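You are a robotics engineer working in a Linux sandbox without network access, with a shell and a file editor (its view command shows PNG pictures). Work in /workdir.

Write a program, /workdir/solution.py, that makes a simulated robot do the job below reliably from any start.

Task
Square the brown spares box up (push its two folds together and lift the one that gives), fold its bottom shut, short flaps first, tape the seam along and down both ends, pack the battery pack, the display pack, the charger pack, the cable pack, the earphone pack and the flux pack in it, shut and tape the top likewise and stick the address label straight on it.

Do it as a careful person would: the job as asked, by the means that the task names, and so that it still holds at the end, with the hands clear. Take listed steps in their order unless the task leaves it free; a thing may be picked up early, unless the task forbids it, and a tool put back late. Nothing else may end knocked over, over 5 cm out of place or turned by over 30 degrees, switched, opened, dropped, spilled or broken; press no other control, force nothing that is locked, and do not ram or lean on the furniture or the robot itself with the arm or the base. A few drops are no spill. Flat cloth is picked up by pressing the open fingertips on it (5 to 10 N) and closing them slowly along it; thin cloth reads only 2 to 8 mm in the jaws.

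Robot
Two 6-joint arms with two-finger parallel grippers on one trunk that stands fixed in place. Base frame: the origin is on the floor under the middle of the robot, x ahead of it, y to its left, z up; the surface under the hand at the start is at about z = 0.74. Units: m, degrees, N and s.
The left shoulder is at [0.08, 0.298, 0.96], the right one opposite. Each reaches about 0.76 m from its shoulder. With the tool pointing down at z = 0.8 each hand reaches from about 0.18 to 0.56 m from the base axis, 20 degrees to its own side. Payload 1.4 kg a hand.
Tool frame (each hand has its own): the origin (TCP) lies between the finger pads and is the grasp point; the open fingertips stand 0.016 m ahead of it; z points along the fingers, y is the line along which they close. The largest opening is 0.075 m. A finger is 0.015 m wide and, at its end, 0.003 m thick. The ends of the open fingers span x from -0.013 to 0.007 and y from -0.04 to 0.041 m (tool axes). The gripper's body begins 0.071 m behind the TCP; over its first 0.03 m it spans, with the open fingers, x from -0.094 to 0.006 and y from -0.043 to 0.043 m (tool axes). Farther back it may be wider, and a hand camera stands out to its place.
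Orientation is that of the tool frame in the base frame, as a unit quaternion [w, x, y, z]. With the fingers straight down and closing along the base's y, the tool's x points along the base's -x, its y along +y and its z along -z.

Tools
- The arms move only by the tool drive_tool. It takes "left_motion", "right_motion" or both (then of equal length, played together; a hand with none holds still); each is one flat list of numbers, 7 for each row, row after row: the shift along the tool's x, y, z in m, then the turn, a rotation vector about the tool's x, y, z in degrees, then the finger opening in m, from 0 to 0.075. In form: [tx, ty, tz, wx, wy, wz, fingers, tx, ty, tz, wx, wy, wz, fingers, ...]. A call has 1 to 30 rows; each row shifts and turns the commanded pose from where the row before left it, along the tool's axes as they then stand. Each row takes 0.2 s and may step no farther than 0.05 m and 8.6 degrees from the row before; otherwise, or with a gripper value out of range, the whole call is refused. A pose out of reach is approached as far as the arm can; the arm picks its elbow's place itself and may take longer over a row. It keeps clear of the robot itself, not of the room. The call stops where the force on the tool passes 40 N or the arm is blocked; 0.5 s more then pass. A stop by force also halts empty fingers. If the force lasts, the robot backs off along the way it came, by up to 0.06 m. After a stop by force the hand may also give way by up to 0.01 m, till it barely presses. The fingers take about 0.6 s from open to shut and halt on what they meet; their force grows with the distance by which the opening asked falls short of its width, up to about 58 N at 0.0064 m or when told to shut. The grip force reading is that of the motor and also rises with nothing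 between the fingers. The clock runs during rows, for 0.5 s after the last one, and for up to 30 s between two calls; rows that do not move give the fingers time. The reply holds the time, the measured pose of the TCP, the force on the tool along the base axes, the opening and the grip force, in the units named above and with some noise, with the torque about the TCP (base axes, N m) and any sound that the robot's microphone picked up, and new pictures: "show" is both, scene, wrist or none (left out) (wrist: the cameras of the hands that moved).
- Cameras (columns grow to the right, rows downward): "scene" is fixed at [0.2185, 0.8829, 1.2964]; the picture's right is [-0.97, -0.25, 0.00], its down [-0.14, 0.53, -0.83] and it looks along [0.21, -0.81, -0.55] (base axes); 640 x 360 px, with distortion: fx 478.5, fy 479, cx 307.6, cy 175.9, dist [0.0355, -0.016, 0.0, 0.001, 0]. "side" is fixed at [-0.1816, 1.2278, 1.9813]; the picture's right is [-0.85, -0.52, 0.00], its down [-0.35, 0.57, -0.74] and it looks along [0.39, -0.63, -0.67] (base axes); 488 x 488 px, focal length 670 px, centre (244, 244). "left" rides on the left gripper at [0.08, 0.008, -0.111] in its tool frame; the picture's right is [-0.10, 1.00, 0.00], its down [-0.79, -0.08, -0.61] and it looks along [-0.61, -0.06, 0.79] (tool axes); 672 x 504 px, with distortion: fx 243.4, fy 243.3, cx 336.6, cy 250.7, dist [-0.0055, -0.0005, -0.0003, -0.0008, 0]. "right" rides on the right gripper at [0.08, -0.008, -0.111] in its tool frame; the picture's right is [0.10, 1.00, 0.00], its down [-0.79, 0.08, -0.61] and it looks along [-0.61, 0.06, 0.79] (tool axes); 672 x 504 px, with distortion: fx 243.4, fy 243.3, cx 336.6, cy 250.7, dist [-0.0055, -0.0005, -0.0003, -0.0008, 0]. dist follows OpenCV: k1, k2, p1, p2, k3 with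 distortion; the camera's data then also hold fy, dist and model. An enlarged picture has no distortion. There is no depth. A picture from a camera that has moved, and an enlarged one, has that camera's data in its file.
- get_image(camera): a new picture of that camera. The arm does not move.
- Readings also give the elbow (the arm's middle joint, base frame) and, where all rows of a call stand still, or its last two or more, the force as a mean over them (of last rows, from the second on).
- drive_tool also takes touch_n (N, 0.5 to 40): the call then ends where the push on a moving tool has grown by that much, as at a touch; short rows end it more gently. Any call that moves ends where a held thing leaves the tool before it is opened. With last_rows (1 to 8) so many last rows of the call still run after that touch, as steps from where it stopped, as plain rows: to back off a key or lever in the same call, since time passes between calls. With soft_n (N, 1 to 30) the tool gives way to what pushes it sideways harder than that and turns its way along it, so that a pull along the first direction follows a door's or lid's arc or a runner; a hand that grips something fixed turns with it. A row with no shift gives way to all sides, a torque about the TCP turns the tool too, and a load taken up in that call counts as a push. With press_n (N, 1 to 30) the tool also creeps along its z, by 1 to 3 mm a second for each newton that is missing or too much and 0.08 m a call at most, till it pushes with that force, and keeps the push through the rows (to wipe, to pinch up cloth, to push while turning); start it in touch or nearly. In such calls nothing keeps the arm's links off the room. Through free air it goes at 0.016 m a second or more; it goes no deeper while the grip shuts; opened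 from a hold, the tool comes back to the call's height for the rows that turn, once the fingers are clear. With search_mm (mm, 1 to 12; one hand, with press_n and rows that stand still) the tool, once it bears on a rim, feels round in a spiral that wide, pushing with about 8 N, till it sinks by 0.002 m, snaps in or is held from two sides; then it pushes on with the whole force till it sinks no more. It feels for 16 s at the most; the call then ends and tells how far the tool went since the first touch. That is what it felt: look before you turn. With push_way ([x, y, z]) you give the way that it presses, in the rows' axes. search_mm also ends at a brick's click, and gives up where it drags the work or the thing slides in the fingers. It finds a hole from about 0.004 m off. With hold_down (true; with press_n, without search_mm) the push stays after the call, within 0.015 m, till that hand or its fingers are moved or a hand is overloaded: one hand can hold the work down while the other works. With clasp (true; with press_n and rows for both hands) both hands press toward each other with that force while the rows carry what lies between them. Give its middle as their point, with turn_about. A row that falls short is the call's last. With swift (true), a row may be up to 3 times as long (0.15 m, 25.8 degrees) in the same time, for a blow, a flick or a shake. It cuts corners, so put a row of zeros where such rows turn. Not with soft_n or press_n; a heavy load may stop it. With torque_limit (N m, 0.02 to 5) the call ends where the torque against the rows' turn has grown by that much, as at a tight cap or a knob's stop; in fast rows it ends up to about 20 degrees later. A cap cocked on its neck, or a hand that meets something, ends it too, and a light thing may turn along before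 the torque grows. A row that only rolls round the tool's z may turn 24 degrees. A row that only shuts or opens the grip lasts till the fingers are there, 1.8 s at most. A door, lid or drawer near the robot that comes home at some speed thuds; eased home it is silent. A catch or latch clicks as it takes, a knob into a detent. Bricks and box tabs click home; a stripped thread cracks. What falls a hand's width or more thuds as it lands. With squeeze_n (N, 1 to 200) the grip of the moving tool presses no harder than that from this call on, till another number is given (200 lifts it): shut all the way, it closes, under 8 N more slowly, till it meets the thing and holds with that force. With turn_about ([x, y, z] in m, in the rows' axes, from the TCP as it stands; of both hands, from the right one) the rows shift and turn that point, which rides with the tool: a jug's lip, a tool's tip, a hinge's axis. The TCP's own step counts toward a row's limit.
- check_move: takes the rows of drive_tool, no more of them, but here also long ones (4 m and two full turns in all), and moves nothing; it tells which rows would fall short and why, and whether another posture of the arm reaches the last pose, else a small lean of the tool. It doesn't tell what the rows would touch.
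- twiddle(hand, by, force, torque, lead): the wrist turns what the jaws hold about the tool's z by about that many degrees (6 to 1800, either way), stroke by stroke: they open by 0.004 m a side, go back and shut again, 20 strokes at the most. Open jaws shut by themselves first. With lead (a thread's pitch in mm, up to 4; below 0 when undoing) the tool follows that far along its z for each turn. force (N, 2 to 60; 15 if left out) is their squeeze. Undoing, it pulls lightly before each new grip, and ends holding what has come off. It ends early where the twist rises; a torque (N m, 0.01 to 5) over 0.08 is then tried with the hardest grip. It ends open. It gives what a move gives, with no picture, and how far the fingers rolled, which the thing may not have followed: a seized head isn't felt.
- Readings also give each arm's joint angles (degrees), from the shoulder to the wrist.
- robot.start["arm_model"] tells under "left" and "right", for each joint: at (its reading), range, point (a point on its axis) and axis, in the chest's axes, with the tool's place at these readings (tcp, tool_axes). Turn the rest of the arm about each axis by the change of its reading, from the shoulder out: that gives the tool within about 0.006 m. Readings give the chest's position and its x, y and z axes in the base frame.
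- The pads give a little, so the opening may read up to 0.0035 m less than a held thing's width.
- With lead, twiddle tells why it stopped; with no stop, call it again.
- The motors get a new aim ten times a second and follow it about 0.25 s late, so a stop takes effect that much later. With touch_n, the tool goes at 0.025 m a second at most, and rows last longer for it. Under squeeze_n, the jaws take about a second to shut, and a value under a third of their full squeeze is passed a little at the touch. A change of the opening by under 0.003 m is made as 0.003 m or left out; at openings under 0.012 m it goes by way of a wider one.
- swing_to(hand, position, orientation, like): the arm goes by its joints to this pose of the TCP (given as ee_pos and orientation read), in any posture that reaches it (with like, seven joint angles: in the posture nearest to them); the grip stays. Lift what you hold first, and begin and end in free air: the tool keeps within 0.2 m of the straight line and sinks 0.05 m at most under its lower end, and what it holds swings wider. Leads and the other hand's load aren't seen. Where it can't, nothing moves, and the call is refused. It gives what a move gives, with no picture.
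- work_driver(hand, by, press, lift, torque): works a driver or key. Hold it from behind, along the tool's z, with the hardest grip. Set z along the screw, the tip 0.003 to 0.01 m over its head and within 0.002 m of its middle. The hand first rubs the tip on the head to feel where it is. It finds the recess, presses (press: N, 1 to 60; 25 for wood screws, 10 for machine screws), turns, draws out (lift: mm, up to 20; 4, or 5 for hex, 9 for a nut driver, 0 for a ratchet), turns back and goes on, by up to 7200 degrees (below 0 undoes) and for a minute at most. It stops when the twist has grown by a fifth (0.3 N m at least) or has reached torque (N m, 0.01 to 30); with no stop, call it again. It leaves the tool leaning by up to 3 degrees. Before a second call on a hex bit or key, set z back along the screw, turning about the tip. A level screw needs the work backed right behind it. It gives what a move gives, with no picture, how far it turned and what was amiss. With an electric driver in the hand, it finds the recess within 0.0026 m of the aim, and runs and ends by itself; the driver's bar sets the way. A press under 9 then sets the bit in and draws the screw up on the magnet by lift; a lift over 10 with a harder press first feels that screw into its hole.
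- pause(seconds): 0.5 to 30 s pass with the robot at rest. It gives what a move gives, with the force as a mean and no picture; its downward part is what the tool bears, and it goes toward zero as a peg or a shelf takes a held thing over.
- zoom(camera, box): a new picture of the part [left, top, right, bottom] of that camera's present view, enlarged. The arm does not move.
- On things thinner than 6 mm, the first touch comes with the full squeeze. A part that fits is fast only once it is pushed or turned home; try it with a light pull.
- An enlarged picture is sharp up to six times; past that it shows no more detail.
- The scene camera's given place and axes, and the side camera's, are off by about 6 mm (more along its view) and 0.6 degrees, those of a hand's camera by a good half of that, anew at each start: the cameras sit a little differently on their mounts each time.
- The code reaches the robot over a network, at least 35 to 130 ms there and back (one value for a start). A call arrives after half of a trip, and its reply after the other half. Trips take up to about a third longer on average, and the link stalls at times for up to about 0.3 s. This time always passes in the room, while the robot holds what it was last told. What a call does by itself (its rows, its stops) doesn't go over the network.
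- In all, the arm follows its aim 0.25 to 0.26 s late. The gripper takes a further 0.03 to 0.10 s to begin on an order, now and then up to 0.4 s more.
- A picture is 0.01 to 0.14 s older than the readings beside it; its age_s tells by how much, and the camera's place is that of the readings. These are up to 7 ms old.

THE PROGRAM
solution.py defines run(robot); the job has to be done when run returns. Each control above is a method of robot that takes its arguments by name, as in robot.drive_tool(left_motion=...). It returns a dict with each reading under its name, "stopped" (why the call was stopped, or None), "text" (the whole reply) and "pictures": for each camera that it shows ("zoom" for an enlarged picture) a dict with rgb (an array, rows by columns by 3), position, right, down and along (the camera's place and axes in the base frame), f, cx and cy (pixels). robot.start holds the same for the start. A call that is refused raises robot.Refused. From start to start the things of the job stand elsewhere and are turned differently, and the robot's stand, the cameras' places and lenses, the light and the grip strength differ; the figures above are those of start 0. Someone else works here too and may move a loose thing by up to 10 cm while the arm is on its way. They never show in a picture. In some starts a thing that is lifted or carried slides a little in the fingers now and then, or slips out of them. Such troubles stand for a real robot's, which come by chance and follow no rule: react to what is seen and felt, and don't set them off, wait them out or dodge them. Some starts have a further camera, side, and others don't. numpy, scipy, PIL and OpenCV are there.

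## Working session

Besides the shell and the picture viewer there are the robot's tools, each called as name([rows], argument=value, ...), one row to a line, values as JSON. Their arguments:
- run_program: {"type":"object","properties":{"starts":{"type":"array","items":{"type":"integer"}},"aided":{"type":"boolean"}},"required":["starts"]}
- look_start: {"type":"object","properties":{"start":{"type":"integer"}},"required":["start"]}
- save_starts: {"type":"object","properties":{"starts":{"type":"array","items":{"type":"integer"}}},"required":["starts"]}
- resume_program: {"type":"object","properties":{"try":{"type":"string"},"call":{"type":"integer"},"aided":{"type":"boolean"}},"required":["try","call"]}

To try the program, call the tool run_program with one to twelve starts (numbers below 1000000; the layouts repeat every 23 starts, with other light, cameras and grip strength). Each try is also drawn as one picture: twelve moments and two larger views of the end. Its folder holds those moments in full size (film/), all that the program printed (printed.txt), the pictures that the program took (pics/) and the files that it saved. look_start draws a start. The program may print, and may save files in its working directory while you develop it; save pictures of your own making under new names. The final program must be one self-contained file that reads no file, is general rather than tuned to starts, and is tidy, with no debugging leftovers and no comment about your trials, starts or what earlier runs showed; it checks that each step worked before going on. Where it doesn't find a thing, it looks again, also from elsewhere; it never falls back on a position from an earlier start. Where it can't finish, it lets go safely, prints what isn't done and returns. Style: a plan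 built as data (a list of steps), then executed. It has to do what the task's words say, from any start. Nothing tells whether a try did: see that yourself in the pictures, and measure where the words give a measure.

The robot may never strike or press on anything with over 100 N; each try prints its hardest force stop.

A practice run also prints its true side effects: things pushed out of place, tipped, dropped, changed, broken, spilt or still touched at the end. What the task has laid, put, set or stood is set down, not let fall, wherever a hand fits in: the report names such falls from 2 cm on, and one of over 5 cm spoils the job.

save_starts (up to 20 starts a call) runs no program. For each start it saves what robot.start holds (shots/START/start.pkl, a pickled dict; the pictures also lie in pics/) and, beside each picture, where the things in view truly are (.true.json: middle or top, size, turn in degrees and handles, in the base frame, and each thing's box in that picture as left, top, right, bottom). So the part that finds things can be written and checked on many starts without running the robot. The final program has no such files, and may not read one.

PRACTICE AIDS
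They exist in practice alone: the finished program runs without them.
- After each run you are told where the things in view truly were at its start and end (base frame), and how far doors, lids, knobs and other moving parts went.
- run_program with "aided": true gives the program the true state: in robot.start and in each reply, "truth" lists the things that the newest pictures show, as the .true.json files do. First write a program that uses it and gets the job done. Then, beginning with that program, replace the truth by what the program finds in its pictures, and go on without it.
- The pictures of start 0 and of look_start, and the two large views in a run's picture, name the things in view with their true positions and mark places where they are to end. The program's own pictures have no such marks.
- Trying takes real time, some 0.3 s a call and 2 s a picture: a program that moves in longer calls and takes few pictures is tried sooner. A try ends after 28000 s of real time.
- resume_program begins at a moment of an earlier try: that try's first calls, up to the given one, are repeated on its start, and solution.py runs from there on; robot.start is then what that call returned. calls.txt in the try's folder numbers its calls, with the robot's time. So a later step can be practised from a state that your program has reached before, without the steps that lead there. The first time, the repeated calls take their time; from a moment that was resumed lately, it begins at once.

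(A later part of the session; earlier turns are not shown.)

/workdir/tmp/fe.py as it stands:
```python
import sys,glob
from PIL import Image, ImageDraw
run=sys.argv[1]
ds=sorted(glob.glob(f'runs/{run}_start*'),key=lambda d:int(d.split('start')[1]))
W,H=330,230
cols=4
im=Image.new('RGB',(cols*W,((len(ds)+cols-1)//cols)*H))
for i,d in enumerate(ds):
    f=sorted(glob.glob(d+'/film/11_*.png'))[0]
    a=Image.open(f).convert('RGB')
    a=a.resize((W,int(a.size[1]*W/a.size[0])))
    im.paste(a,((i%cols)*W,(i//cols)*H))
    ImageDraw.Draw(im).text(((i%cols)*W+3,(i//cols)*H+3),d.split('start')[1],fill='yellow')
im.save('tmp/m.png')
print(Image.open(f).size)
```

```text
truly, at the start (base frame, m): brown spares box middle [0.432, 0.141, 0.742], turned -84.0 degrees; battery pack middle [0.613, 0.34, 0.751], turned -77.0 degrees; brown spares box inside top [0.39, 0.136, 0.818], turned -84.0 degrees; display pack middle [0.408, 0.394, 0.752], turned 54.0 degrees; charger pack middle [0.5, 0.326, 0.758], turned 163.0 degrees; cable pack middle [0.614, 0.166, 0.754], turned 94.0 degrees; earphone pack middle [0.711, 0.288, 0.755], turned -20.0 degrees; flux pack middle [0.646, 0.486, 0.756], turned 111.0 degrees; address label middle [0.673, -0.353, 0.815], turned -82.0 degrees; brown spares box back bottom flap middle [0.362, -0.018, 0.751], turned to 0.0 degrees (shut 90.0, open 0.0); brown spares box back wall middle [0.448, -0.008, 0.751], turned to 178.0 degrees (shut 90.0, open 0.0); brown spares box front bottom flap middle [0.346, 0.131, 0.742], turned to 0.0 degrees (shut 90.0, open 0.0); brown spares box left bottom flap middle [0.346, 0.167, 0.748], turned to 0.0 degrees (shut 90.0, open 0.0); brown spares box left wall middle [0.428, 0.176, 0.748], turned to 2.0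 degrees (shut 90.0, open 0.0); brown spares box back top flap middle [0.534, 0.001, 0.751], turned to 0.0 degrees (shut 90.0, open 0.0); brown spares box front top flap middle [0.518, 0.15, 0.742], turned to 0.0 degrees (shut 90.0, open 0.0)
truly, at the end (base frame, m): brown spares box middle [0.526, 0.015, 0.79], turned -94.0 degrees; battery pack middle [0.483, -0.053, 0.758], turned 86.0 degrees; brown spares box inside top [0.449, 0.02, 0.748], turned -94.0 degrees; display pack middle [0.489, 0.015, 0.756], turned -93.0 degrees; charger pack middle [0.406, 0.025, 0.761], turned 86.0 degrees; cable pack middle [0.486, 0.019, 0.782], turned -92.0 degrees; earphone pack middle [0.399, -0.044, 0.762], turned -95.0 degrees; flux pack middle [0.405, 0.028, 0.795], turned 176.0 degrees; address label middle [0.471, 0.018, 0.84], turned -3.0 degrees; brown spares box left top flap middle [0.454, 0.092, 0.832], turned to 93.4 degrees (shut 90.0, open 0.0); brown spares box left wall middle [0.456, 0.13, 0.79], turned to 88.9 degrees (shut 90.0, open 0.0); brown spares box right top flap middle [0.444, -0.055, 0.834], turned to 90.0 degrees (shut 90.0, open 0.0); brown spares box right wall middle [0.442, -0.093, 0.79], turned to 88.9 degrees (shut 90.0, open 0.0); brown spares box back top flap middle [0.41, 0.019, 0.838], turned to 90.2 degrees (shut 90.0, open 0.0); brown spares box back wall middle [0.372, 0.022, 0.79], turned to 91.1 degrees (shut 90.0, open 0.0); brown spares box left bottom flap middle [0.454, 0.092, 0.746], turned to 90.4 degrees (shut 90.0, open 0.0)
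truly, parts that move: brown spares box back bottom flap turns from 90 (shut) to 0 (open) degrees: 0 at the start, -22.1 to 90.4 on the way, 90 at the end; brown spares box back wall turns from 90 (shut) to 0 (open) degrees: 178 at the start, 45 to 178 on the way, 91.1 at the end; brown spares box front bottom flap turns from 90 (shut) to 0 (open) degrees: 0 at the start, -1.4 to 90.4 on the way, 90 at the end; brown spares box left bottom flap turns from 90 (shut) to 0 (open) degrees: 0 at the start, 0 to 154.5 on the way, 90.4 at the end; brown spares box left wall turns from 90 (shut) to 0 (open) degrees: 2 at the start, 2 to 135 on the way, 88.9 at the end; brown spares box back top flap turns from 90 (shut) to 0 (open) degrees: 0 at the start, -0.8 to 90.4 on the way, 90.2 at the end; brown spares box front top flap turns from 90 (shut) to 0 (open) degrees: 0 at the start, -0.4 to 90.5 on the way, 90.3 at the end; brown spares box right bottom flap turns from 90 (shut) to 0 (open) degrees: -0 at the start, -0 to 153 on the way, 89.8 at the end
The box is packed, taped and labelled.

start 173: the program ran to its end; ended at 1585 s after 1070 calls; force stops 0; side effects: none; picture: runs/113_start173/film.png
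truly, at the start (base frame, m): brown spares box middle [0.317, 0.166, 0.742], turned -85.0 degrees; battery pack middle [0.385, 0.516, 0.751], turned 157.0 degrees; brown spares box inside top [0.275, 0.163, 0.818], turned -85.0 degrees; display pack middle [0.605, 0.454, 0.752], turned -148.0 degrees; charger pack middle [0.411, 0.372, 0.758], turned 83.0 degrees; cable pack middle [0.555, 0.154, 0.754], turned -22.0 degrees; earphone pack middle [0.569, 0.302, 0.755], turned 152.0 degrees; flux pack middle [0.527, 0.069, 0.756], turned 2.0 degrees; address label middle [0.509, -0.354, 0.815], turned -93.0 degrees; brown spares box left wall middle [0.314, 0.201, 0.748], turned to 2.0 degrees (shut 90.0, open 0.0); brown spares box left bottom flap middle [0.232, 0.194, 0.748], turned to 0.0 degrees (shut 90.0, open 0.0); brown spares box left top flap middle [0.396, 0.209, 0.748], turned to 0.0 degrees (shut 90.0, open 0.0); brown spares box front bottom flap middle [0.231, 0.159, 0.742], turned to 0.0 degrees (shut 90.0, open 0.0); brown spares box front top flap middle [0.403, 0.174, 0.742], turned to 0.0 degrees (shut 90.0, open 0.0); label feeder middle [0.535, -0.355, 0.777], turned -93.0 degrees; red tape gun middle [0.489, -0.195, 0.769], turned 7.0 degrees
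truly, at the end (base frame, m): brown spares box middle [0.484, 0.012, 0.79], turned -94.0 degrees; battery pack middle [0.439, -0.052, 0.758], turned -96.0 degrees; display pack middle [0.445, 0.016, 0.756], turned 86.0 degrees; charger pack middle [0.365, 0.03, 0.761], turned 85.0 degrees; cable pack middle [0.442, 0.018, 0.782], turned -95.0 degrees; earphone pack middle [0.356, -0.042, 0.762], turned -96.0 degrees; flux pack middle [0.356, 0.031, 0.795], turned -5.0 degrees; address label middle [0.432, 0.016, 0.84], turned -6.0 degrees; brown spares box left top flap middle [0.413, 0.091, 0.832], turned to 93.3 degrees (shut 90.0, open 0.0); brown spares box left wall middle [0.416, 0.129, 0.79], turned to 89.0 degrees (shut 90.0, open 0.0); brown spares box right top flap middle [0.401, -0.056, 0.834], turned to 90.0 degrees (shut 90.0, open 0.0); brown spares box right wall middle [0.398, -0.094, 0.79], turned to 89.0 degrees (shut 90.0, open 0.0); brown spares box back top flap middle [0.368, 0.019, 0.838], turned to 90.3 degrees (shut 90.0, open 0.0); red tape gun middle [0.487, -0.198, 0.769], turned 7.0 degrees; brown spares box back wall middle [0.33, 0.022, 0.79], turned to 91.0 degrees (shut 90.0, open 0.0); label feeder middle [0.535, -0.355, 0.777], turned -93.0 degrees
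truly, parts that move: brown spares box left wall turns from 90 (shut) to 0 (open) degrees: 2 at the start, 2 to 135 on the way, 89 at the end; brown spares box left bottom flap turns from 90 (shut) to 0 (open) degrees: 0 at the start, 0 to 154.2 on the way, 90.2 at the end; brown spares box left top flap turns from 90 (shut) to 0 (open) degrees: 0 at the start, 0 to 153.8 on the way, 93.3 at the end; brown spares box front bottom flap turns from 90 (shut) to 0 (open) degrees: 0 at the start, -1.5 to 90.4 on the way, 90 at the end; brown spares box front top flap turns from 90 (shut) to 0 (open) degrees: 0 at the start, -0.4 to 90.5 on the way, 90.3 at the end; brown spares box right wall turns from 90 (shut) to 0 (open) degrees: 2 at the start, 2 to 135 on the way, 89 at the end; brown spares box right bottom flap turns from 90 (shut) to 0 (open) degrees: -0 at the start, -0 to 153.4 on the way, 89.7 at the end; brown spares box back wall turns from 90 (shut) to 0 (open) degrees: 178 at the start, 45 to 178 on the way, 91 at the end
The box is packed, taped and labelled.

start 174: the program ran to its end; ended at 1636 s after 1100 calls; force stops 0; side effects: none; picture: runs/113_start174/film.png
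truly, at the start (base frame, m): brown spares box middle [0.46, 0.155, 0.742], turned -90.0 degrees; battery pack middle [0.339, 0.511, 0.751], turned 112.0 degrees; brown spares box inside top [0.418, 0.155, 0.818], turned -90.0 degrees; display pack middle [0.388, 0.356, 0.752], turned 147.0 degrees; charger pack middle [0.68, 0.431, 0.758], turned 176.0 degrees; cable pack middle [0.633, 0.246, 0.754], turned -120.0 degrees; earphone pack middle [0.625, 0.511, 0.755], turned -70.0 degrees; flux pack middle [0.575, 0.415, 0.756], turned -140.0 degrees; address label middle [0.595, -0.347, 0.815], turned -90.0 degrees; brown spares box back bottom flap middle [0.374, 0.005, 0.751], turned to 0.0 degrees (shut 90.0, open 0.0); brown spares box right bottom flap middle [0.378, -0.03, 0.744], turned to -0.0 degrees (shut 90.0, open 0.0); brown spares box front bottom flap middle [0.374, 0.155, 0.742], turned to 0.0 degrees (shut 90.0, open 0.0); brown spares box back wall middle [0.46, 0.005, 0.751], turned to 178.0 degrees (shut 90.0, open 0.0); brown spares box left bottom flap middle [0.378, 0.19, 0.748], turned to 0.0 degrees (shut 90.0, open 0.0); brown spares box left wall middle [0.46, 0.19, 0.748], turned to 2.0 degrees (shut 90.0, open 0.0); brown spares box back top flap middle [0.546, 0.005, 0.751], turned to 0.0 degrees (shut 90.0, open 0.0)
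truly, at the end (base frame, m): brown spares box middle [0.49, 0.014, 0.79], turned -94.0 degrees; battery pack middle [0.447, -0.053, 0.758], turned -95.0 degrees; brown spares box inside top [0.414, 0.02, 0.748], turned -94.0 degrees; display pack middle [0.448, 0.015, 0.756], turned -94.0 degrees; charger pack middle [0.374, 0.032, 0.761], turned 86.0 degrees; cable pack middle [0.449, 0.018, 0.782], turned 86.0 degrees; earphone pack middle [0.363, -0.042, 0.762], turned -96.0 degrees; flux pack middle [0.36, 0.027, 0.795], turned 86.0 degrees; address label middle [0.44, 0.016, 0.84], turned -5.0 degrees; brown spares box left top flap middle [0.42, 0.092, 0.832], turned to 93.5 degrees (shut 90.0, open 0.0); brown spares box left wall middle [0.422, 0.13, 0.79], turned to 89.0 degrees (shut 90.0, open 0.0); brown spares box right top flap middle [0.408, -0.055, 0.834], turned to 90.0 degrees (shut 90.0, open 0.0); brown spares box right wall middle [0.405, -0.093, 0.79], turned to 89.0 degrees (shut 90.0, open 0.0); brown spares box back top flap middle [0.375, 0.02, 0.838], turned to 90.3 degrees (shut 90.0, open 0.0); red tape gun middle [0.484, -0.199, 0.769], turned 2.0 degrees; brown spares box back wall middle [0.337, 0.023, 0.79], turned to 91.0 degrees (shut 90.0, open 0.0)
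truly, parts that move: brown spares box back bottom flap turns from 90 (shut) to 0 (open) degrees: 0 at the start, -18.6 to 90.5 on the way, 90 at the end; brown spares box right bottom flap turns from 90 (shut) to 0 (open) degrees: -0 at the start, -0 to 153.9 on the way, 89.7 at the end; brown spares box front bottom flap turns from 90 (shut) to 0 (open) degrees: 0 at the start, -0.6 to 90.4 on the way, 90 at the end; brown spares box back wall turns from 90 (shut) to 0 (open) degrees: 178 at the start, 45 to 178 on the way, 91 at the end; brown spares box left bottom flap turns from 90 (shut) to 0 (open) degrees: 0 at the start, 0 to 154.4 on the way, 90.3 at the end; brown spares box left wall turns from 90 (shut) to 0 (open) degrees: 2 at the start, 2 to 135 on the way, 89 at the end; brown spares box back top flap turns from 90 (shut) to 0 (open) degrees: 0 at the start, -0.9 to 90.5 on the way, 90.3 at the end; brown spares box right wall turns from 90 (shut) to 0 (open) degrees: 2 at the start, 2 to 135 on the way, 89 at the end
The box is packed, taped and labelled.

start 175: the program ran to its end; ended at 1581 s after 1062 calls; force stops 0; side effects: none; picture: runs/113_start175/film.png
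truly, at the start (base frame, m): brown spares box middle [0.488, 0.125, 0.742], turned -71.0 degrees; battery pack middle [0.342, 0.348, 0.751], turned 138.0 degrees; brown spares box inside top [0.448, 0.111, 0.818], turned -71.0 degrees; display pack middle [0.436, 0.552, 0.752], turned -14.0 degrees; charger pack middle [0.562, 0.31, 0.758], turned 115.0 degrees; cable pack middle [0.7, 0.348, 0.754], turned -23.0 degrees; earphone pack middle [0.658, 0.217, 0.755], turned -105.0 degrees; flux pack middle [0.465, 0.403, 0.756], turned 120.0 degrees; address label middle [0.717, -0.316, 0.815], turned -119.0 degrees; brown spares box front bottom flap middle [0.406, 0.097, 0.742], turned to 0.0 degrees (shut 90.0, open 0.0); brown spares box left bottom flap middle [0.399, 0.132, 0.748], turned to 0.0 degrees (shut 90.0, open 0.0); brown spares box back bottom flap middle [0.455, -0.045, 0.751], turned to 0.0 degrees (shut 90.0, open 0.0); brown spares box right bottom flap middle [0.47, -0.077, 0.744], turned to -0.0 degrees (shut 90.0, open 0.0); brown spares box left wall middle [0.477, 0.158, 0.748], turned to 2.0 degrees (shut 90.0, open 0.0); brown spares box back wall middle [0.537, -0.017, 0.751], turned to 178.0 degrees (shut 90.0, open 0.0); red tape gun middle [0.487, -0.201, 0.769], turned 0.0 degrees
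truly, at the end (base frame, m): brown spares box middle [0.492, 0.018, 0.79], turned -94.0 degrees; battery pack middle [0.448, -0.05, 0.758], turned -94.0 degrees; brown spares box inside top [0.415, 0.024, 0.748], turned -94.0 degrees; display pack middle [0.454, 0.018, 0.756], turned 86.0 degrees; charger pack middle [0.374, 0.031, 0.761], turned 85.0 degrees; cable pack middle [0.448, 0.023, 0.782], turned 86.0 degrees; earphone pack middle [0.364, -0.037, 0.762], turned -96.0 degrees; flux pack middle [0.363, 0.033, 0.795], turned 85.0 degrees; address label middle [0.438, 0.017, 0.84], turned -6.0 degrees; brown spares box left top flap middle [0.421, 0.096, 0.832], turned to 93.4 degrees (shut 90.0, open 0.0); brown spares box left wall middle [0.423, 0.134, 0.79], turned to 89.0 degrees (shut 90.0, open 0.0); brown spares box right top flap middle [0.409, -0.051, 0.834], turned to 90.0 degrees (shut 90.0, open 0.0); brown spares box right wall middle [0.406, -0.089, 0.79], turned to 89.0 degrees (shut 90.0, open 0.0); brown spares box back top flap middle [0.376, 0.024, 0.838], turned to 90.3 degrees (shut 90.0, open 0.0); red tape gun middle [0.483, -0.202, 0.769], turned -1.0 degrees; brown spares box back wall middle [0.338, 0.027, 0.79], turned to 91.0 degrees (shut 90.0, open 0.0)
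truly, parts that move: brown spares box front bottom flap turns from 90 (shut) to 0 (open) degrees: 0 at the start, -1.5 to 90.4 on the way, 90 at the end; brown spares box left bottom flap turns from 90 (shut) to 0 (open) degrees: 0 at the start, 0 to 154.3 on the way, 90.3 at the end; brown spares box back bottom flap turns from 90 (shut) to 0 (open) degrees: 0 at the start, -18.3 to 90.5 on the way, 90 at the end; brown spares box right bottom flap turns from 90 (shut) to 0 (open) degrees: -0 at the start, -0 to 154.1 on the way, 89.7 at the end; brown spares box left wall turns from 90 (shut) to 0 (open) degrees: 2 at the start, 2 to 135 on the way, 89 at the end; brown spares box back wall turns from 90 (shut) to 0 (open) degrees: 178 at the start, 45 to 178 on the way, 91 at the end; brown spares box back top flap turns from 90 (shut) to 0 (open) degrees: 0 at the start, -1.1 to 90.5 on the way, 90.3 at the end; brown spares box left top flap turns from 90 (shut) to 0 (open) degrees: 0 at the start, 0 to 154 on the way, 93.4 at the end
The box is packed, taped and labelled.

start 177: the program ran to its end; ended at 1711 s after 1097 calls; force stops 0; side effects: none; picture: runs/113_start177/film.png
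truly, at the start (base frame, m): brown spares box middle [0.34, 0.038, 0.742], turned -90.0 degrees; battery pack middle [0.419, 0.266, 0.751], turned -164.0 degrees; brown spares box inside top [0.298, 0.038, 0.818], turned -90.0 degrees; display pack middle [0.363, 0.381, 0.752], turned -40.0 degrees; charger pack middle [0.622, 0.206, 0.758], turned -156.0 degrees; cable pack middle [0.57, 0.333, 0.754], turned -157.0 degrees; earphone pack middle [0.513, 0.203, 0.755], turned 99.0 degrees; flux pack middle [0.326, 0.277, 0.756], turned -9.0 degrees; address label middle [0.569, -0.453, 0.815], turned -94.0 degrees; brown spares box back bottom flap middle [0.254, -0.113, 0.751], turned to 0.0 degrees (shut 90.0, open 0.0); brown spares box front bottom flap middle [0.253, 0.037, 0.742], turned to 0.0 degrees (shut 90.0, open 0.0); brown spares box back wall middle [0.341, -0.112, 0.751], turned to 178.0 degrees (shut 90.0, open 0.0); brown spares box left bottom flap middle [0.257, 0.072, 0.748], turned to 0.0 degrees (shut 90.0, open 0.0); brown spares box left wall middle [0.339, 0.073, 0.748], turned to 2.0 degrees (shut 90.0, open 0.0); brown spares box back top flap middle [0.427, -0.111, 0.751], turned to 0.0 degrees (shut 90.0, open 0.0); brown spares box front top flap middle [0.426, 0.039, 0.742], turned to 0.0 degrees (shut 90.0, open 0.0)
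truly, at the end (base frame, m): brown spares box middle [0.475, 0.013, 0.79], turned -95.0 degrees; battery pack middle [0.431, -0.054, 0.758], turned 85.0 degrees; brown spares box inside top [0.399, 0.02, 0.748], turned -95.0 degrees; display pack middle [0.437, 0.015, 0.756], turned 86.0 degrees; charger pack middle [0.355, 0.028, 0.761], turned -96.0 degrees; cable pack middle [0.43, 0.017, 0.782], turned -94.0 degrees; earphone pack middle [0.347, -0.044, 0.762], turned 84.0 degrees; flux pack middle [0.346, 0.029, 0.795], turned -6.0 degrees; address label middle [0.423, 0.017, 0.84], turned -5.0 degrees; brown spares box left top flap middle [0.405, 0.092, 0.832], turned to 93.3 degrees (shut 90.0, open 0.0); brown spares box left wall middle [0.408, 0.13, 0.79], turned to 88.9 degrees (shut 90.0, open 0.0); brown spares box right top flap middle [0.392, -0.055, 0.834], turned to 90.0 degrees (shut 90.0, open 0.0); brown spares box right wall middle [0.389, -0.093, 0.79], turned to 88.9 degrees (shut 90.0, open 0.0); red tape gun middle [0.449, -0.308, 0.769], turned 0.0 degrees; brown spares box back top flap middle [0.36, 0.02, 0.838], turned to 90.2 degrees (shut 90.0, open 0.0); brown spares box back wall middle [0.322, 0.023, 0.79], turned to 91.1 degrees (shut 90.0, open 0.0)
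truly, parts that move: brown spares box back bottom flap turns from 90 (shut) to 0 (open) degrees: 0 at the start, -18.2 to 90.4 on the way, 90 at the end; brown spares box front bottom flap turns from 90 (shut) to 0 (open) degrees: 0 at the start, -1.5 to 90.4 on the way, 90 at the end; brown spares box back wall turns from 90 (shut) to 0 (open) degrees: 178 at the start, 45 to 178 on the way, 91.1 at the end; brown spares box left bottom flap turns from 90 (shut) to 0 (open) degrees: 0 at the start, 0 to 155.3 on the way, 90.8 at the end; brown spares box left wall turns from 90 (shut) to 0 (open) degrees: 2 at the start, 2 to 135 on the way, 88.9 at the end; brown spares box back top flap turns from 90 (shut) to 0 (open) degrees: 0 at the start, -0.9 to 90.4 on the way, 90.2 at the end; brown spares box front top flap turns from 90 (shut) to 0 (open) degrees: 0 at the start, -0.4 to 90.5 on the way, 90.3 at the end; brown spares box left top flap turns from 90 (shut) to 0 (open) degrees: 0 at the start, 0 to 153.9 on the way, 93.3 at the end
The box is packed, taped and labelled.

start 178: the program ran to its end; ended at 1742 s after 1153 calls; force stops 0; side effects: none; picture: runs/113_start178/film.png
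truly, at the start (base frame, m): brown spares box middle [0.321, 0.142, 0.742], turned -90.0 degrees; battery pack middle [0.205, 0.386, 0.751], turned 101.0 degrees; brown spares box inside top [0.279, 0.142, 0.818], turned -90.0 degrees; display pack middle [0.535, 0.414, 0.752], turned -12.0 degrees; charger pack middle [0.33, 0.335, 0.758], turned -167.0 degrees; cable pack middle [0.312, 0.49, 0.754], turned -54.0 degrees; earphone pack middle [0.505, 0.163, 0.755], turned -76.0 degrees; flux pack middle [0.496, 0.296, 0.756], turned -151.0 degrees; address label middle [0.473, -0.356, 0.815], turned -89.0 degrees; brown spares box back bottom flap middle [0.234, -0.008, 0.751], turned to 0.0 degrees (shut 90.0, open 0.0); brown spares box back wall middle [0.32, -0.008, 0.751], turned to 178.0 degrees (shut 90.0, open 0.0); brown spares box front bottom flap middle [0.234, 0.142, 0.742], turned to 0.0 degrees (shut 90.0, open 0.0); brown spares box back top flap middle [0.407, -0.009, 0.751], turned to 0.0 degrees (shut 90.0, open 0.0); brown spares box left bottom flap middle [0.238, 0.177, 0.748], turned to 0.0 degrees (shut 90.0, open 0.0); brown spares box left wall middle [0.321, 0.177, 0.748], turned to 2.0 degrees (shut 90.0, open 0.0); brown spares box front top flap middle [0.407, 0.141, 0.742], turned to 0.0 degrees (shut 90.0, open 0.0)
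truly, at the end (base frame, m): brown spares box middle [0.481, 0.013, 0.79], turned -93.0 degrees; battery pack middle [0.439, -0.055, 0.758], turned -94.0 degrees; brown spares box inside top [0.405, 0.017, 0.748], turned -93.0 degrees; display pack middle [0.443, 0.016, 0.756], turned -93.0 degrees; charger pack middle [0.369, 0.027, 0.761], turned -92.0 degrees; cable pack middle [0.441, 0.019, 0.782], turned 88.0 degrees; earphone pack middle [0.355, -0.046, 0.762], turned -95.0 degrees; flux pack middle [0.358, 0.026, 0.795], turned -93.0 degrees; address label middle [0.424, 0.016, 0.84], turned 0.0 degrees; red tape gun middle [0.385, -0.199, 0.769], turned 4.0 degrees; brown spares box left top flap middle [0.409, 0.089, 0.832], turned to 93.1 degrees (shut 90.0, open 0.0); brown spares box left wall middle [0.411, 0.127, 0.79], turned to 88.9 degrees (shut 90.0, open 0.0); brown spares box right top flap middle [0.4, -0.058, 0.834], turned to 90.0 degrees (shut 90.0, open 0.0); brown spares box right wall middle [0.398, -0.096, 0.79], turned to 88.9 degrees (shut 90.0, open 0.0); label feeder middle [0.499, -0.355, 0.777], turned -89.0 degrees; brown spares box back top flap middle [0.366, 0.017, 0.838], turned to 90.2 degrees (shut 90.0, open 0.0)
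truly, parts that move: brown spares box back bottom flap turns from 90 (shut) to 0 (open) degrees: 0 at the start, -23.1 to 90.5 on the way, 90 at the end; brown spares box back wall turns from 90 (shut) to 0 (open) degrees: 178 at the start, 45 to 178 on the way, 91.1 at the end; brown spares box front bottom flap turns from 90 (shut) to 0 (open) degrees: 0 at the start, 0 to 90.4 on the way, 90.3 at the end; brown spares box back top flap turns from 90 (shut) to 0 (open) degrees: 0 at the start, -0.7 to 90.4 on the way, 90.2 at the end; brown spares box left bottom flap turns from 90 (shut) to 0 (open) degrees: 0 at the start, 0 to 154.9 on the way, 90.7 at the end; brown spares box left wall turns from 90 (shut) to 0 (open) degrees: 2 at the start, 2 to 135 on the way, 88.9 at the end; brown spares box front top flap turns from 90 (shut) to 0 (open) degrees: 0 at the start, -0.4 to 90.5 on the way, 90.3 at the end; brown spares box left top flap turns from 90 (shut) to 0 (open) degrees: 0 at the start, 0 to 153.6 on the way, 93.1 at the end
The box is packed, taped and labelled.

start 179: the program ran to its end; ended at 1673 s after 1106 calls; force stops 0; side effects: none; picture: runs/113_start179/film.png
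truly, at the start (base frame, m): brown spares box middle [0.331, 0.179, 0.742], turned -78.0 degrees; battery pack middle [0.613, 0.398, 0.751], turned 153.0 degrees; brown spares box inside top [0.29, 0.17, 0.818], turned -78.0 degrees; display pack middle [0.381, 0.57, 0.752], turned 115.0 degrees; charger pack middle [0.61, 0.12, 0.758], turned 86.0 degrees; cable pack middle [0.426, 0.386, 0.754], turned 50.0 degrees; earphone pack middle [0.519, 0.471, 0.755], turned 93.0 degrees; flux pack middle [0.537, 0.207, 0.756], turned 111.0 degrees; address label middle [0.548, -0.346, 0.815], turned -91.0 degrees; brown spares box back bottom flap middle [0.279, 0.014, 0.751], turned to 0.0 degrees (shut 90.0, open 0.0); brown spares box back wall middle [0.363, 0.033, 0.751], turned to 178.0 degrees (shut 90.0, open 0.0); brown spares box front bottom flap middle [0.247, 0.161, 0.742], turned to 0.0 degrees (shut 90.0, open 0.0); brown spares box left bottom flap middle [0.243, 0.196, 0.748], turned to 0.0 degrees (shut 90.0, open 0.0); brown spares box back top flap middle [0.448, 0.052, 0.751], turned to 0.0 degrees (shut 90.0, open 0.0); brown spares box left wall middle [0.323, 0.214, 0.748], turned to 2.0 degrees (shut 90.0, open 0.0); brown spares box left top flap middle [0.404, 0.232, 0.748], turned to 0.0 degrees (shut 90.0, open 0.0)
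truly, at the end (base frame, m): brown spares box middle [0.482, 0.015, 0.79], turned -94.0 degrees; battery pack middle [0.438, -0.052, 0.758], turned -94.0 degrees; brown spares box inside top [0.405, 0.021, 0.748], turned -94.0 degrees; display pack middle [0.443, 0.016, 0.756], turned -93.0 degrees; charger pack middle [0.364, 0.029, 0.761], turned 85.0 degrees; cable pack middle [0.436, 0.022, 0.782], turned -94.0 degrees; earphone pack middle [0.354, -0.041, 0.762], turned 85.0 degrees; flux pack middle [0.356, 0.031, 0.795], turned 175.0 degrees; address label middle [0.432, 0.018, 0.84], turned -6.0 degrees; brown spares box left top flap middle [0.411, 0.093, 0.832], turned to 93.3 degrees (shut 90.0, open 0.0); red tape gun middle [0.407, -0.184, 0.769], turned 3.0 degrees; brown spares box left wall middle [0.414, 0.131, 0.79], turned to 89.0 degrees (shut 90.0, open 0.0); brown spares box right top flap middle [0.399, -0.054, 0.834], turned to 90.0 degrees (shut 90.0, open 0.0); brown spares box right wall middle [0.396, -0.092, 0.79], turned to 89.0 degrees (shut 90.0, open 0.0); brown spares box back top flap middle [0.367, 0.021, 0.838], turned to 90.3 degrees (shut 90.0, open 0.0); brown spares box back wall middle [0.329, 0.024, 0.79], turned to 91.0 degrees (shut 90.0, open 0.0)
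truly, parts that move: brown spares box back bottom flap turns from 90 (shut) to 0 (open) degrees: 0 at the start, -19.5 to 90.4 on the way, 90 at the end; brown spares box back wall turns from 90 (shut) to 0 (open) degrees: 178 at the start, 45 to 178 on the way, 91 at the end; brown spares box front bottom flap turns from 90 (shut) to 0 (open) degrees: 0 at the start, 0 to 90.4 on the way, 90 at the end; brown spares box left bottom flap turns from 90 (shut) to 0 (open) degrees: 0 at the start, 0 to 154.4 on the way, 90.3 at the end; brown spares box back top flap turns from 90 (shut) to 0 (open) degrees: 0 at the start, -1.5 to 90.5 on the way, 90.3 at the end; brown spares box left wall turns from 90 (shut) to 0 (open) degrees: 2 at the start, 2 to 135 on the way, 89 at the end; brown spares box left top flap turns from 90 (shut) to 0 (open) degrees: 0 at the start, 0 to 153.9 on the way, 93.3 at the end; brown spares box right bottom flap turns from 90 (shut) to 0 (open) degrees: -0 at the start, -0 to 154.1 on the way, 89.8 at the end
The box is packed, taped and labelled.

start 180: the program ran to its end; ended at 1655 s after 1118 calls; force stops 0; side effects: none; picture: runs/113_start180/film.png
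truly, at the start (base frame, m): brown spares box middle [0.457, 0.088, 0.742], turned -102.0 degrees; battery pack middle [0.352, 0.382, 0.751], turned 25.0 degrees; brown spares box inside top [0.416, 0.097, 0.818], turned -102.0 degrees; display pack middle [0.696, 0.367, 0.752], turned -104.0 degrees; charger pack middle [0.586, 0.338, 0.758], turned -12.0 degrees; cable pack middle [0.678, 0.253, 0.754], turned -96.0 degrees; earphone pack middle [0.453, 0.357, 0.755], turned 148.0 degrees; flux pack middle [0.476, 0.267, 0.756], turned 133.0 degrees; address label middle [0.623, -0.401, 0.815], turned -93.0 degrees; brown spares box back bottom flap middle [0.34, -0.039, 0.751], turned to 0.0 degrees (shut 90.0, open 0.0); brown spares box right bottom flap middle [0.337, -0.075, 0.744], turned to -0.0 degrees (shut 90.0, open 0.0); brown spares box back wall middle [0.425, -0.058, 0.751], turned to 178.0 degrees (shut 90.0, open 0.0); brown spares box front bottom flap middle [0.372, 0.107, 0.742], turned to 0.0 degrees (shut 90.0, open 0.0); brown spares box left bottom flap middle [0.384, 0.14, 0.748], turned to 0.0 degrees (shut 90.0, open 0.0); rubber keypad middle [0.461, 0.725, 0.775], turned -90.0 degrees; brown spares box left wall middle [0.464, 0.123, 0.748], turned to 2.0 degrees (shut 90.0, open 0.0)
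truly, at the end (base frame, m): brown spares box middle [0.485, 0.014, 0.79], turned -93.0 degrees; battery pack middle [0.443, -0.055, 0.758], turned -93.0 degrees; brown spares box inside top [0.408, 0.018, 0.748], turned -93.0 degrees; display pack middle [0.447, 0.015, 0.756], turned 88.0 degrees; charger pack middle [0.368, 0.026, 0.761], turned 87.0 degrees; cable pack middle [0.444, 0.017, 0.782], turned 88.0 degrees; earphone pack middle [0.363, -0.047, 0.762], turned 86.0 degrees; flux pack middle [0.361, 0.027, 0.795], turned -93.0 degrees; address label middle [0.434, 0.018, 0.84], turned -4.0 degrees; brown spares box left top flap middle [0.412, 0.09, 0.832], turned to 93.0 degrees (shut 90.0, open 0.0); brown spares box left wall middle [0.413, 0.128, 0.79], turned to 89.0 degrees (shut 90.0, open 0.0); brown spares box right top flap middle [0.404, -0.057, 0.834], turned to 90.0 degrees (shut 90.0, open 0.0); brown spares box right wall middle [0.402, -0.095, 0.79], turned to 89.0 degrees (shut 90.0, open 0.0); brown spares box back top flap middle [0.369, 0.017, 0.838], turned to 90.3 degrees (shut 90.0, open 0.0); brown spares box back wall middle [0.331, 0.019, 0.79], turned to 91.0 degrees (shut 90.0, open 0.0); brown spares box left bottom flap middle [0.412, 0.09, 0.746], turned to 90.0 degrees (shut 90.0, open 0.0)
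truly, parts that move: brown spares box back bottom flap turns from 90 (shut) to 0 (open) degrees: 0 at the start, -18.2 to 90.5 on the way, 90 at the end; brown spares box right bottom flap turns from 90 (shut) to 0 (open) degrees: -0 at the start, -0 to 153.3 on the way, 89.7 at the end; brown spares box back wall turns from 90 (shut) to 0 (open) degrees: 178 at the start, 45 to 178 on the way, 91 at the end; brown spares box front bottom flap turns from 90 (shut) to 0 (open) degrees: 0 at the start, 0 to 90.4 on the way, 90 at the end; brown spares box left bottom flap turns from 90 (shut) to 0 (open) degrees: 0 at the start, 0 to 153.9 on the way, 90 at the end; brown spares box left wall turns from 90 (shut) to 0 (open) degrees: 2 at the start, 2 to 135 on the way, 89 at the end; brown spares box back top flap turns from 90 (shut) to 0 (open) degrees: 0 at the start, -1 to 90.4 on the way, 90.3 at the end; brown spares box right wall turns from 90 (shut) to 0 (open) degrees: 2 at the start, 2 to 135 on the way, 89 at the end
The box is packed, taped and labelled.
```

```bash
cd /workdir; cmp solution.py tmp/final_v6.py && echo same; python3 tmp/fe.py 113
```

```text
same
(640, 400)
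```

View /workdir/tmp/m.png

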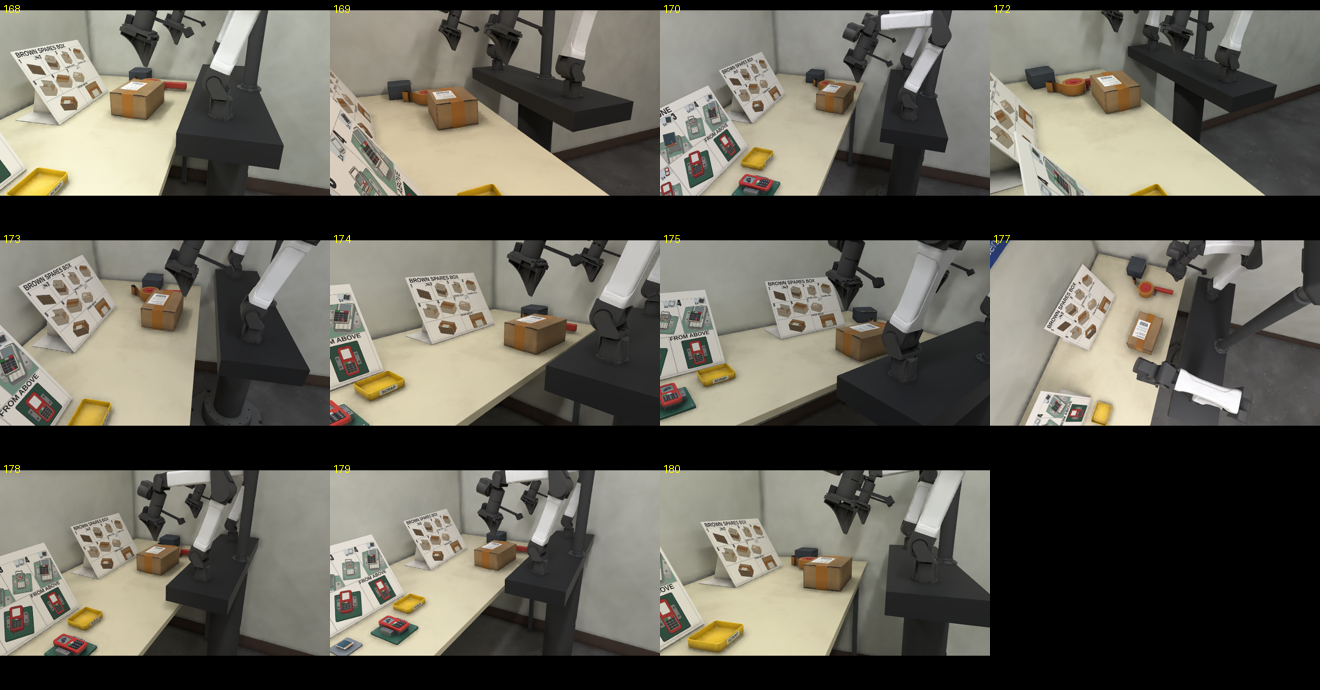

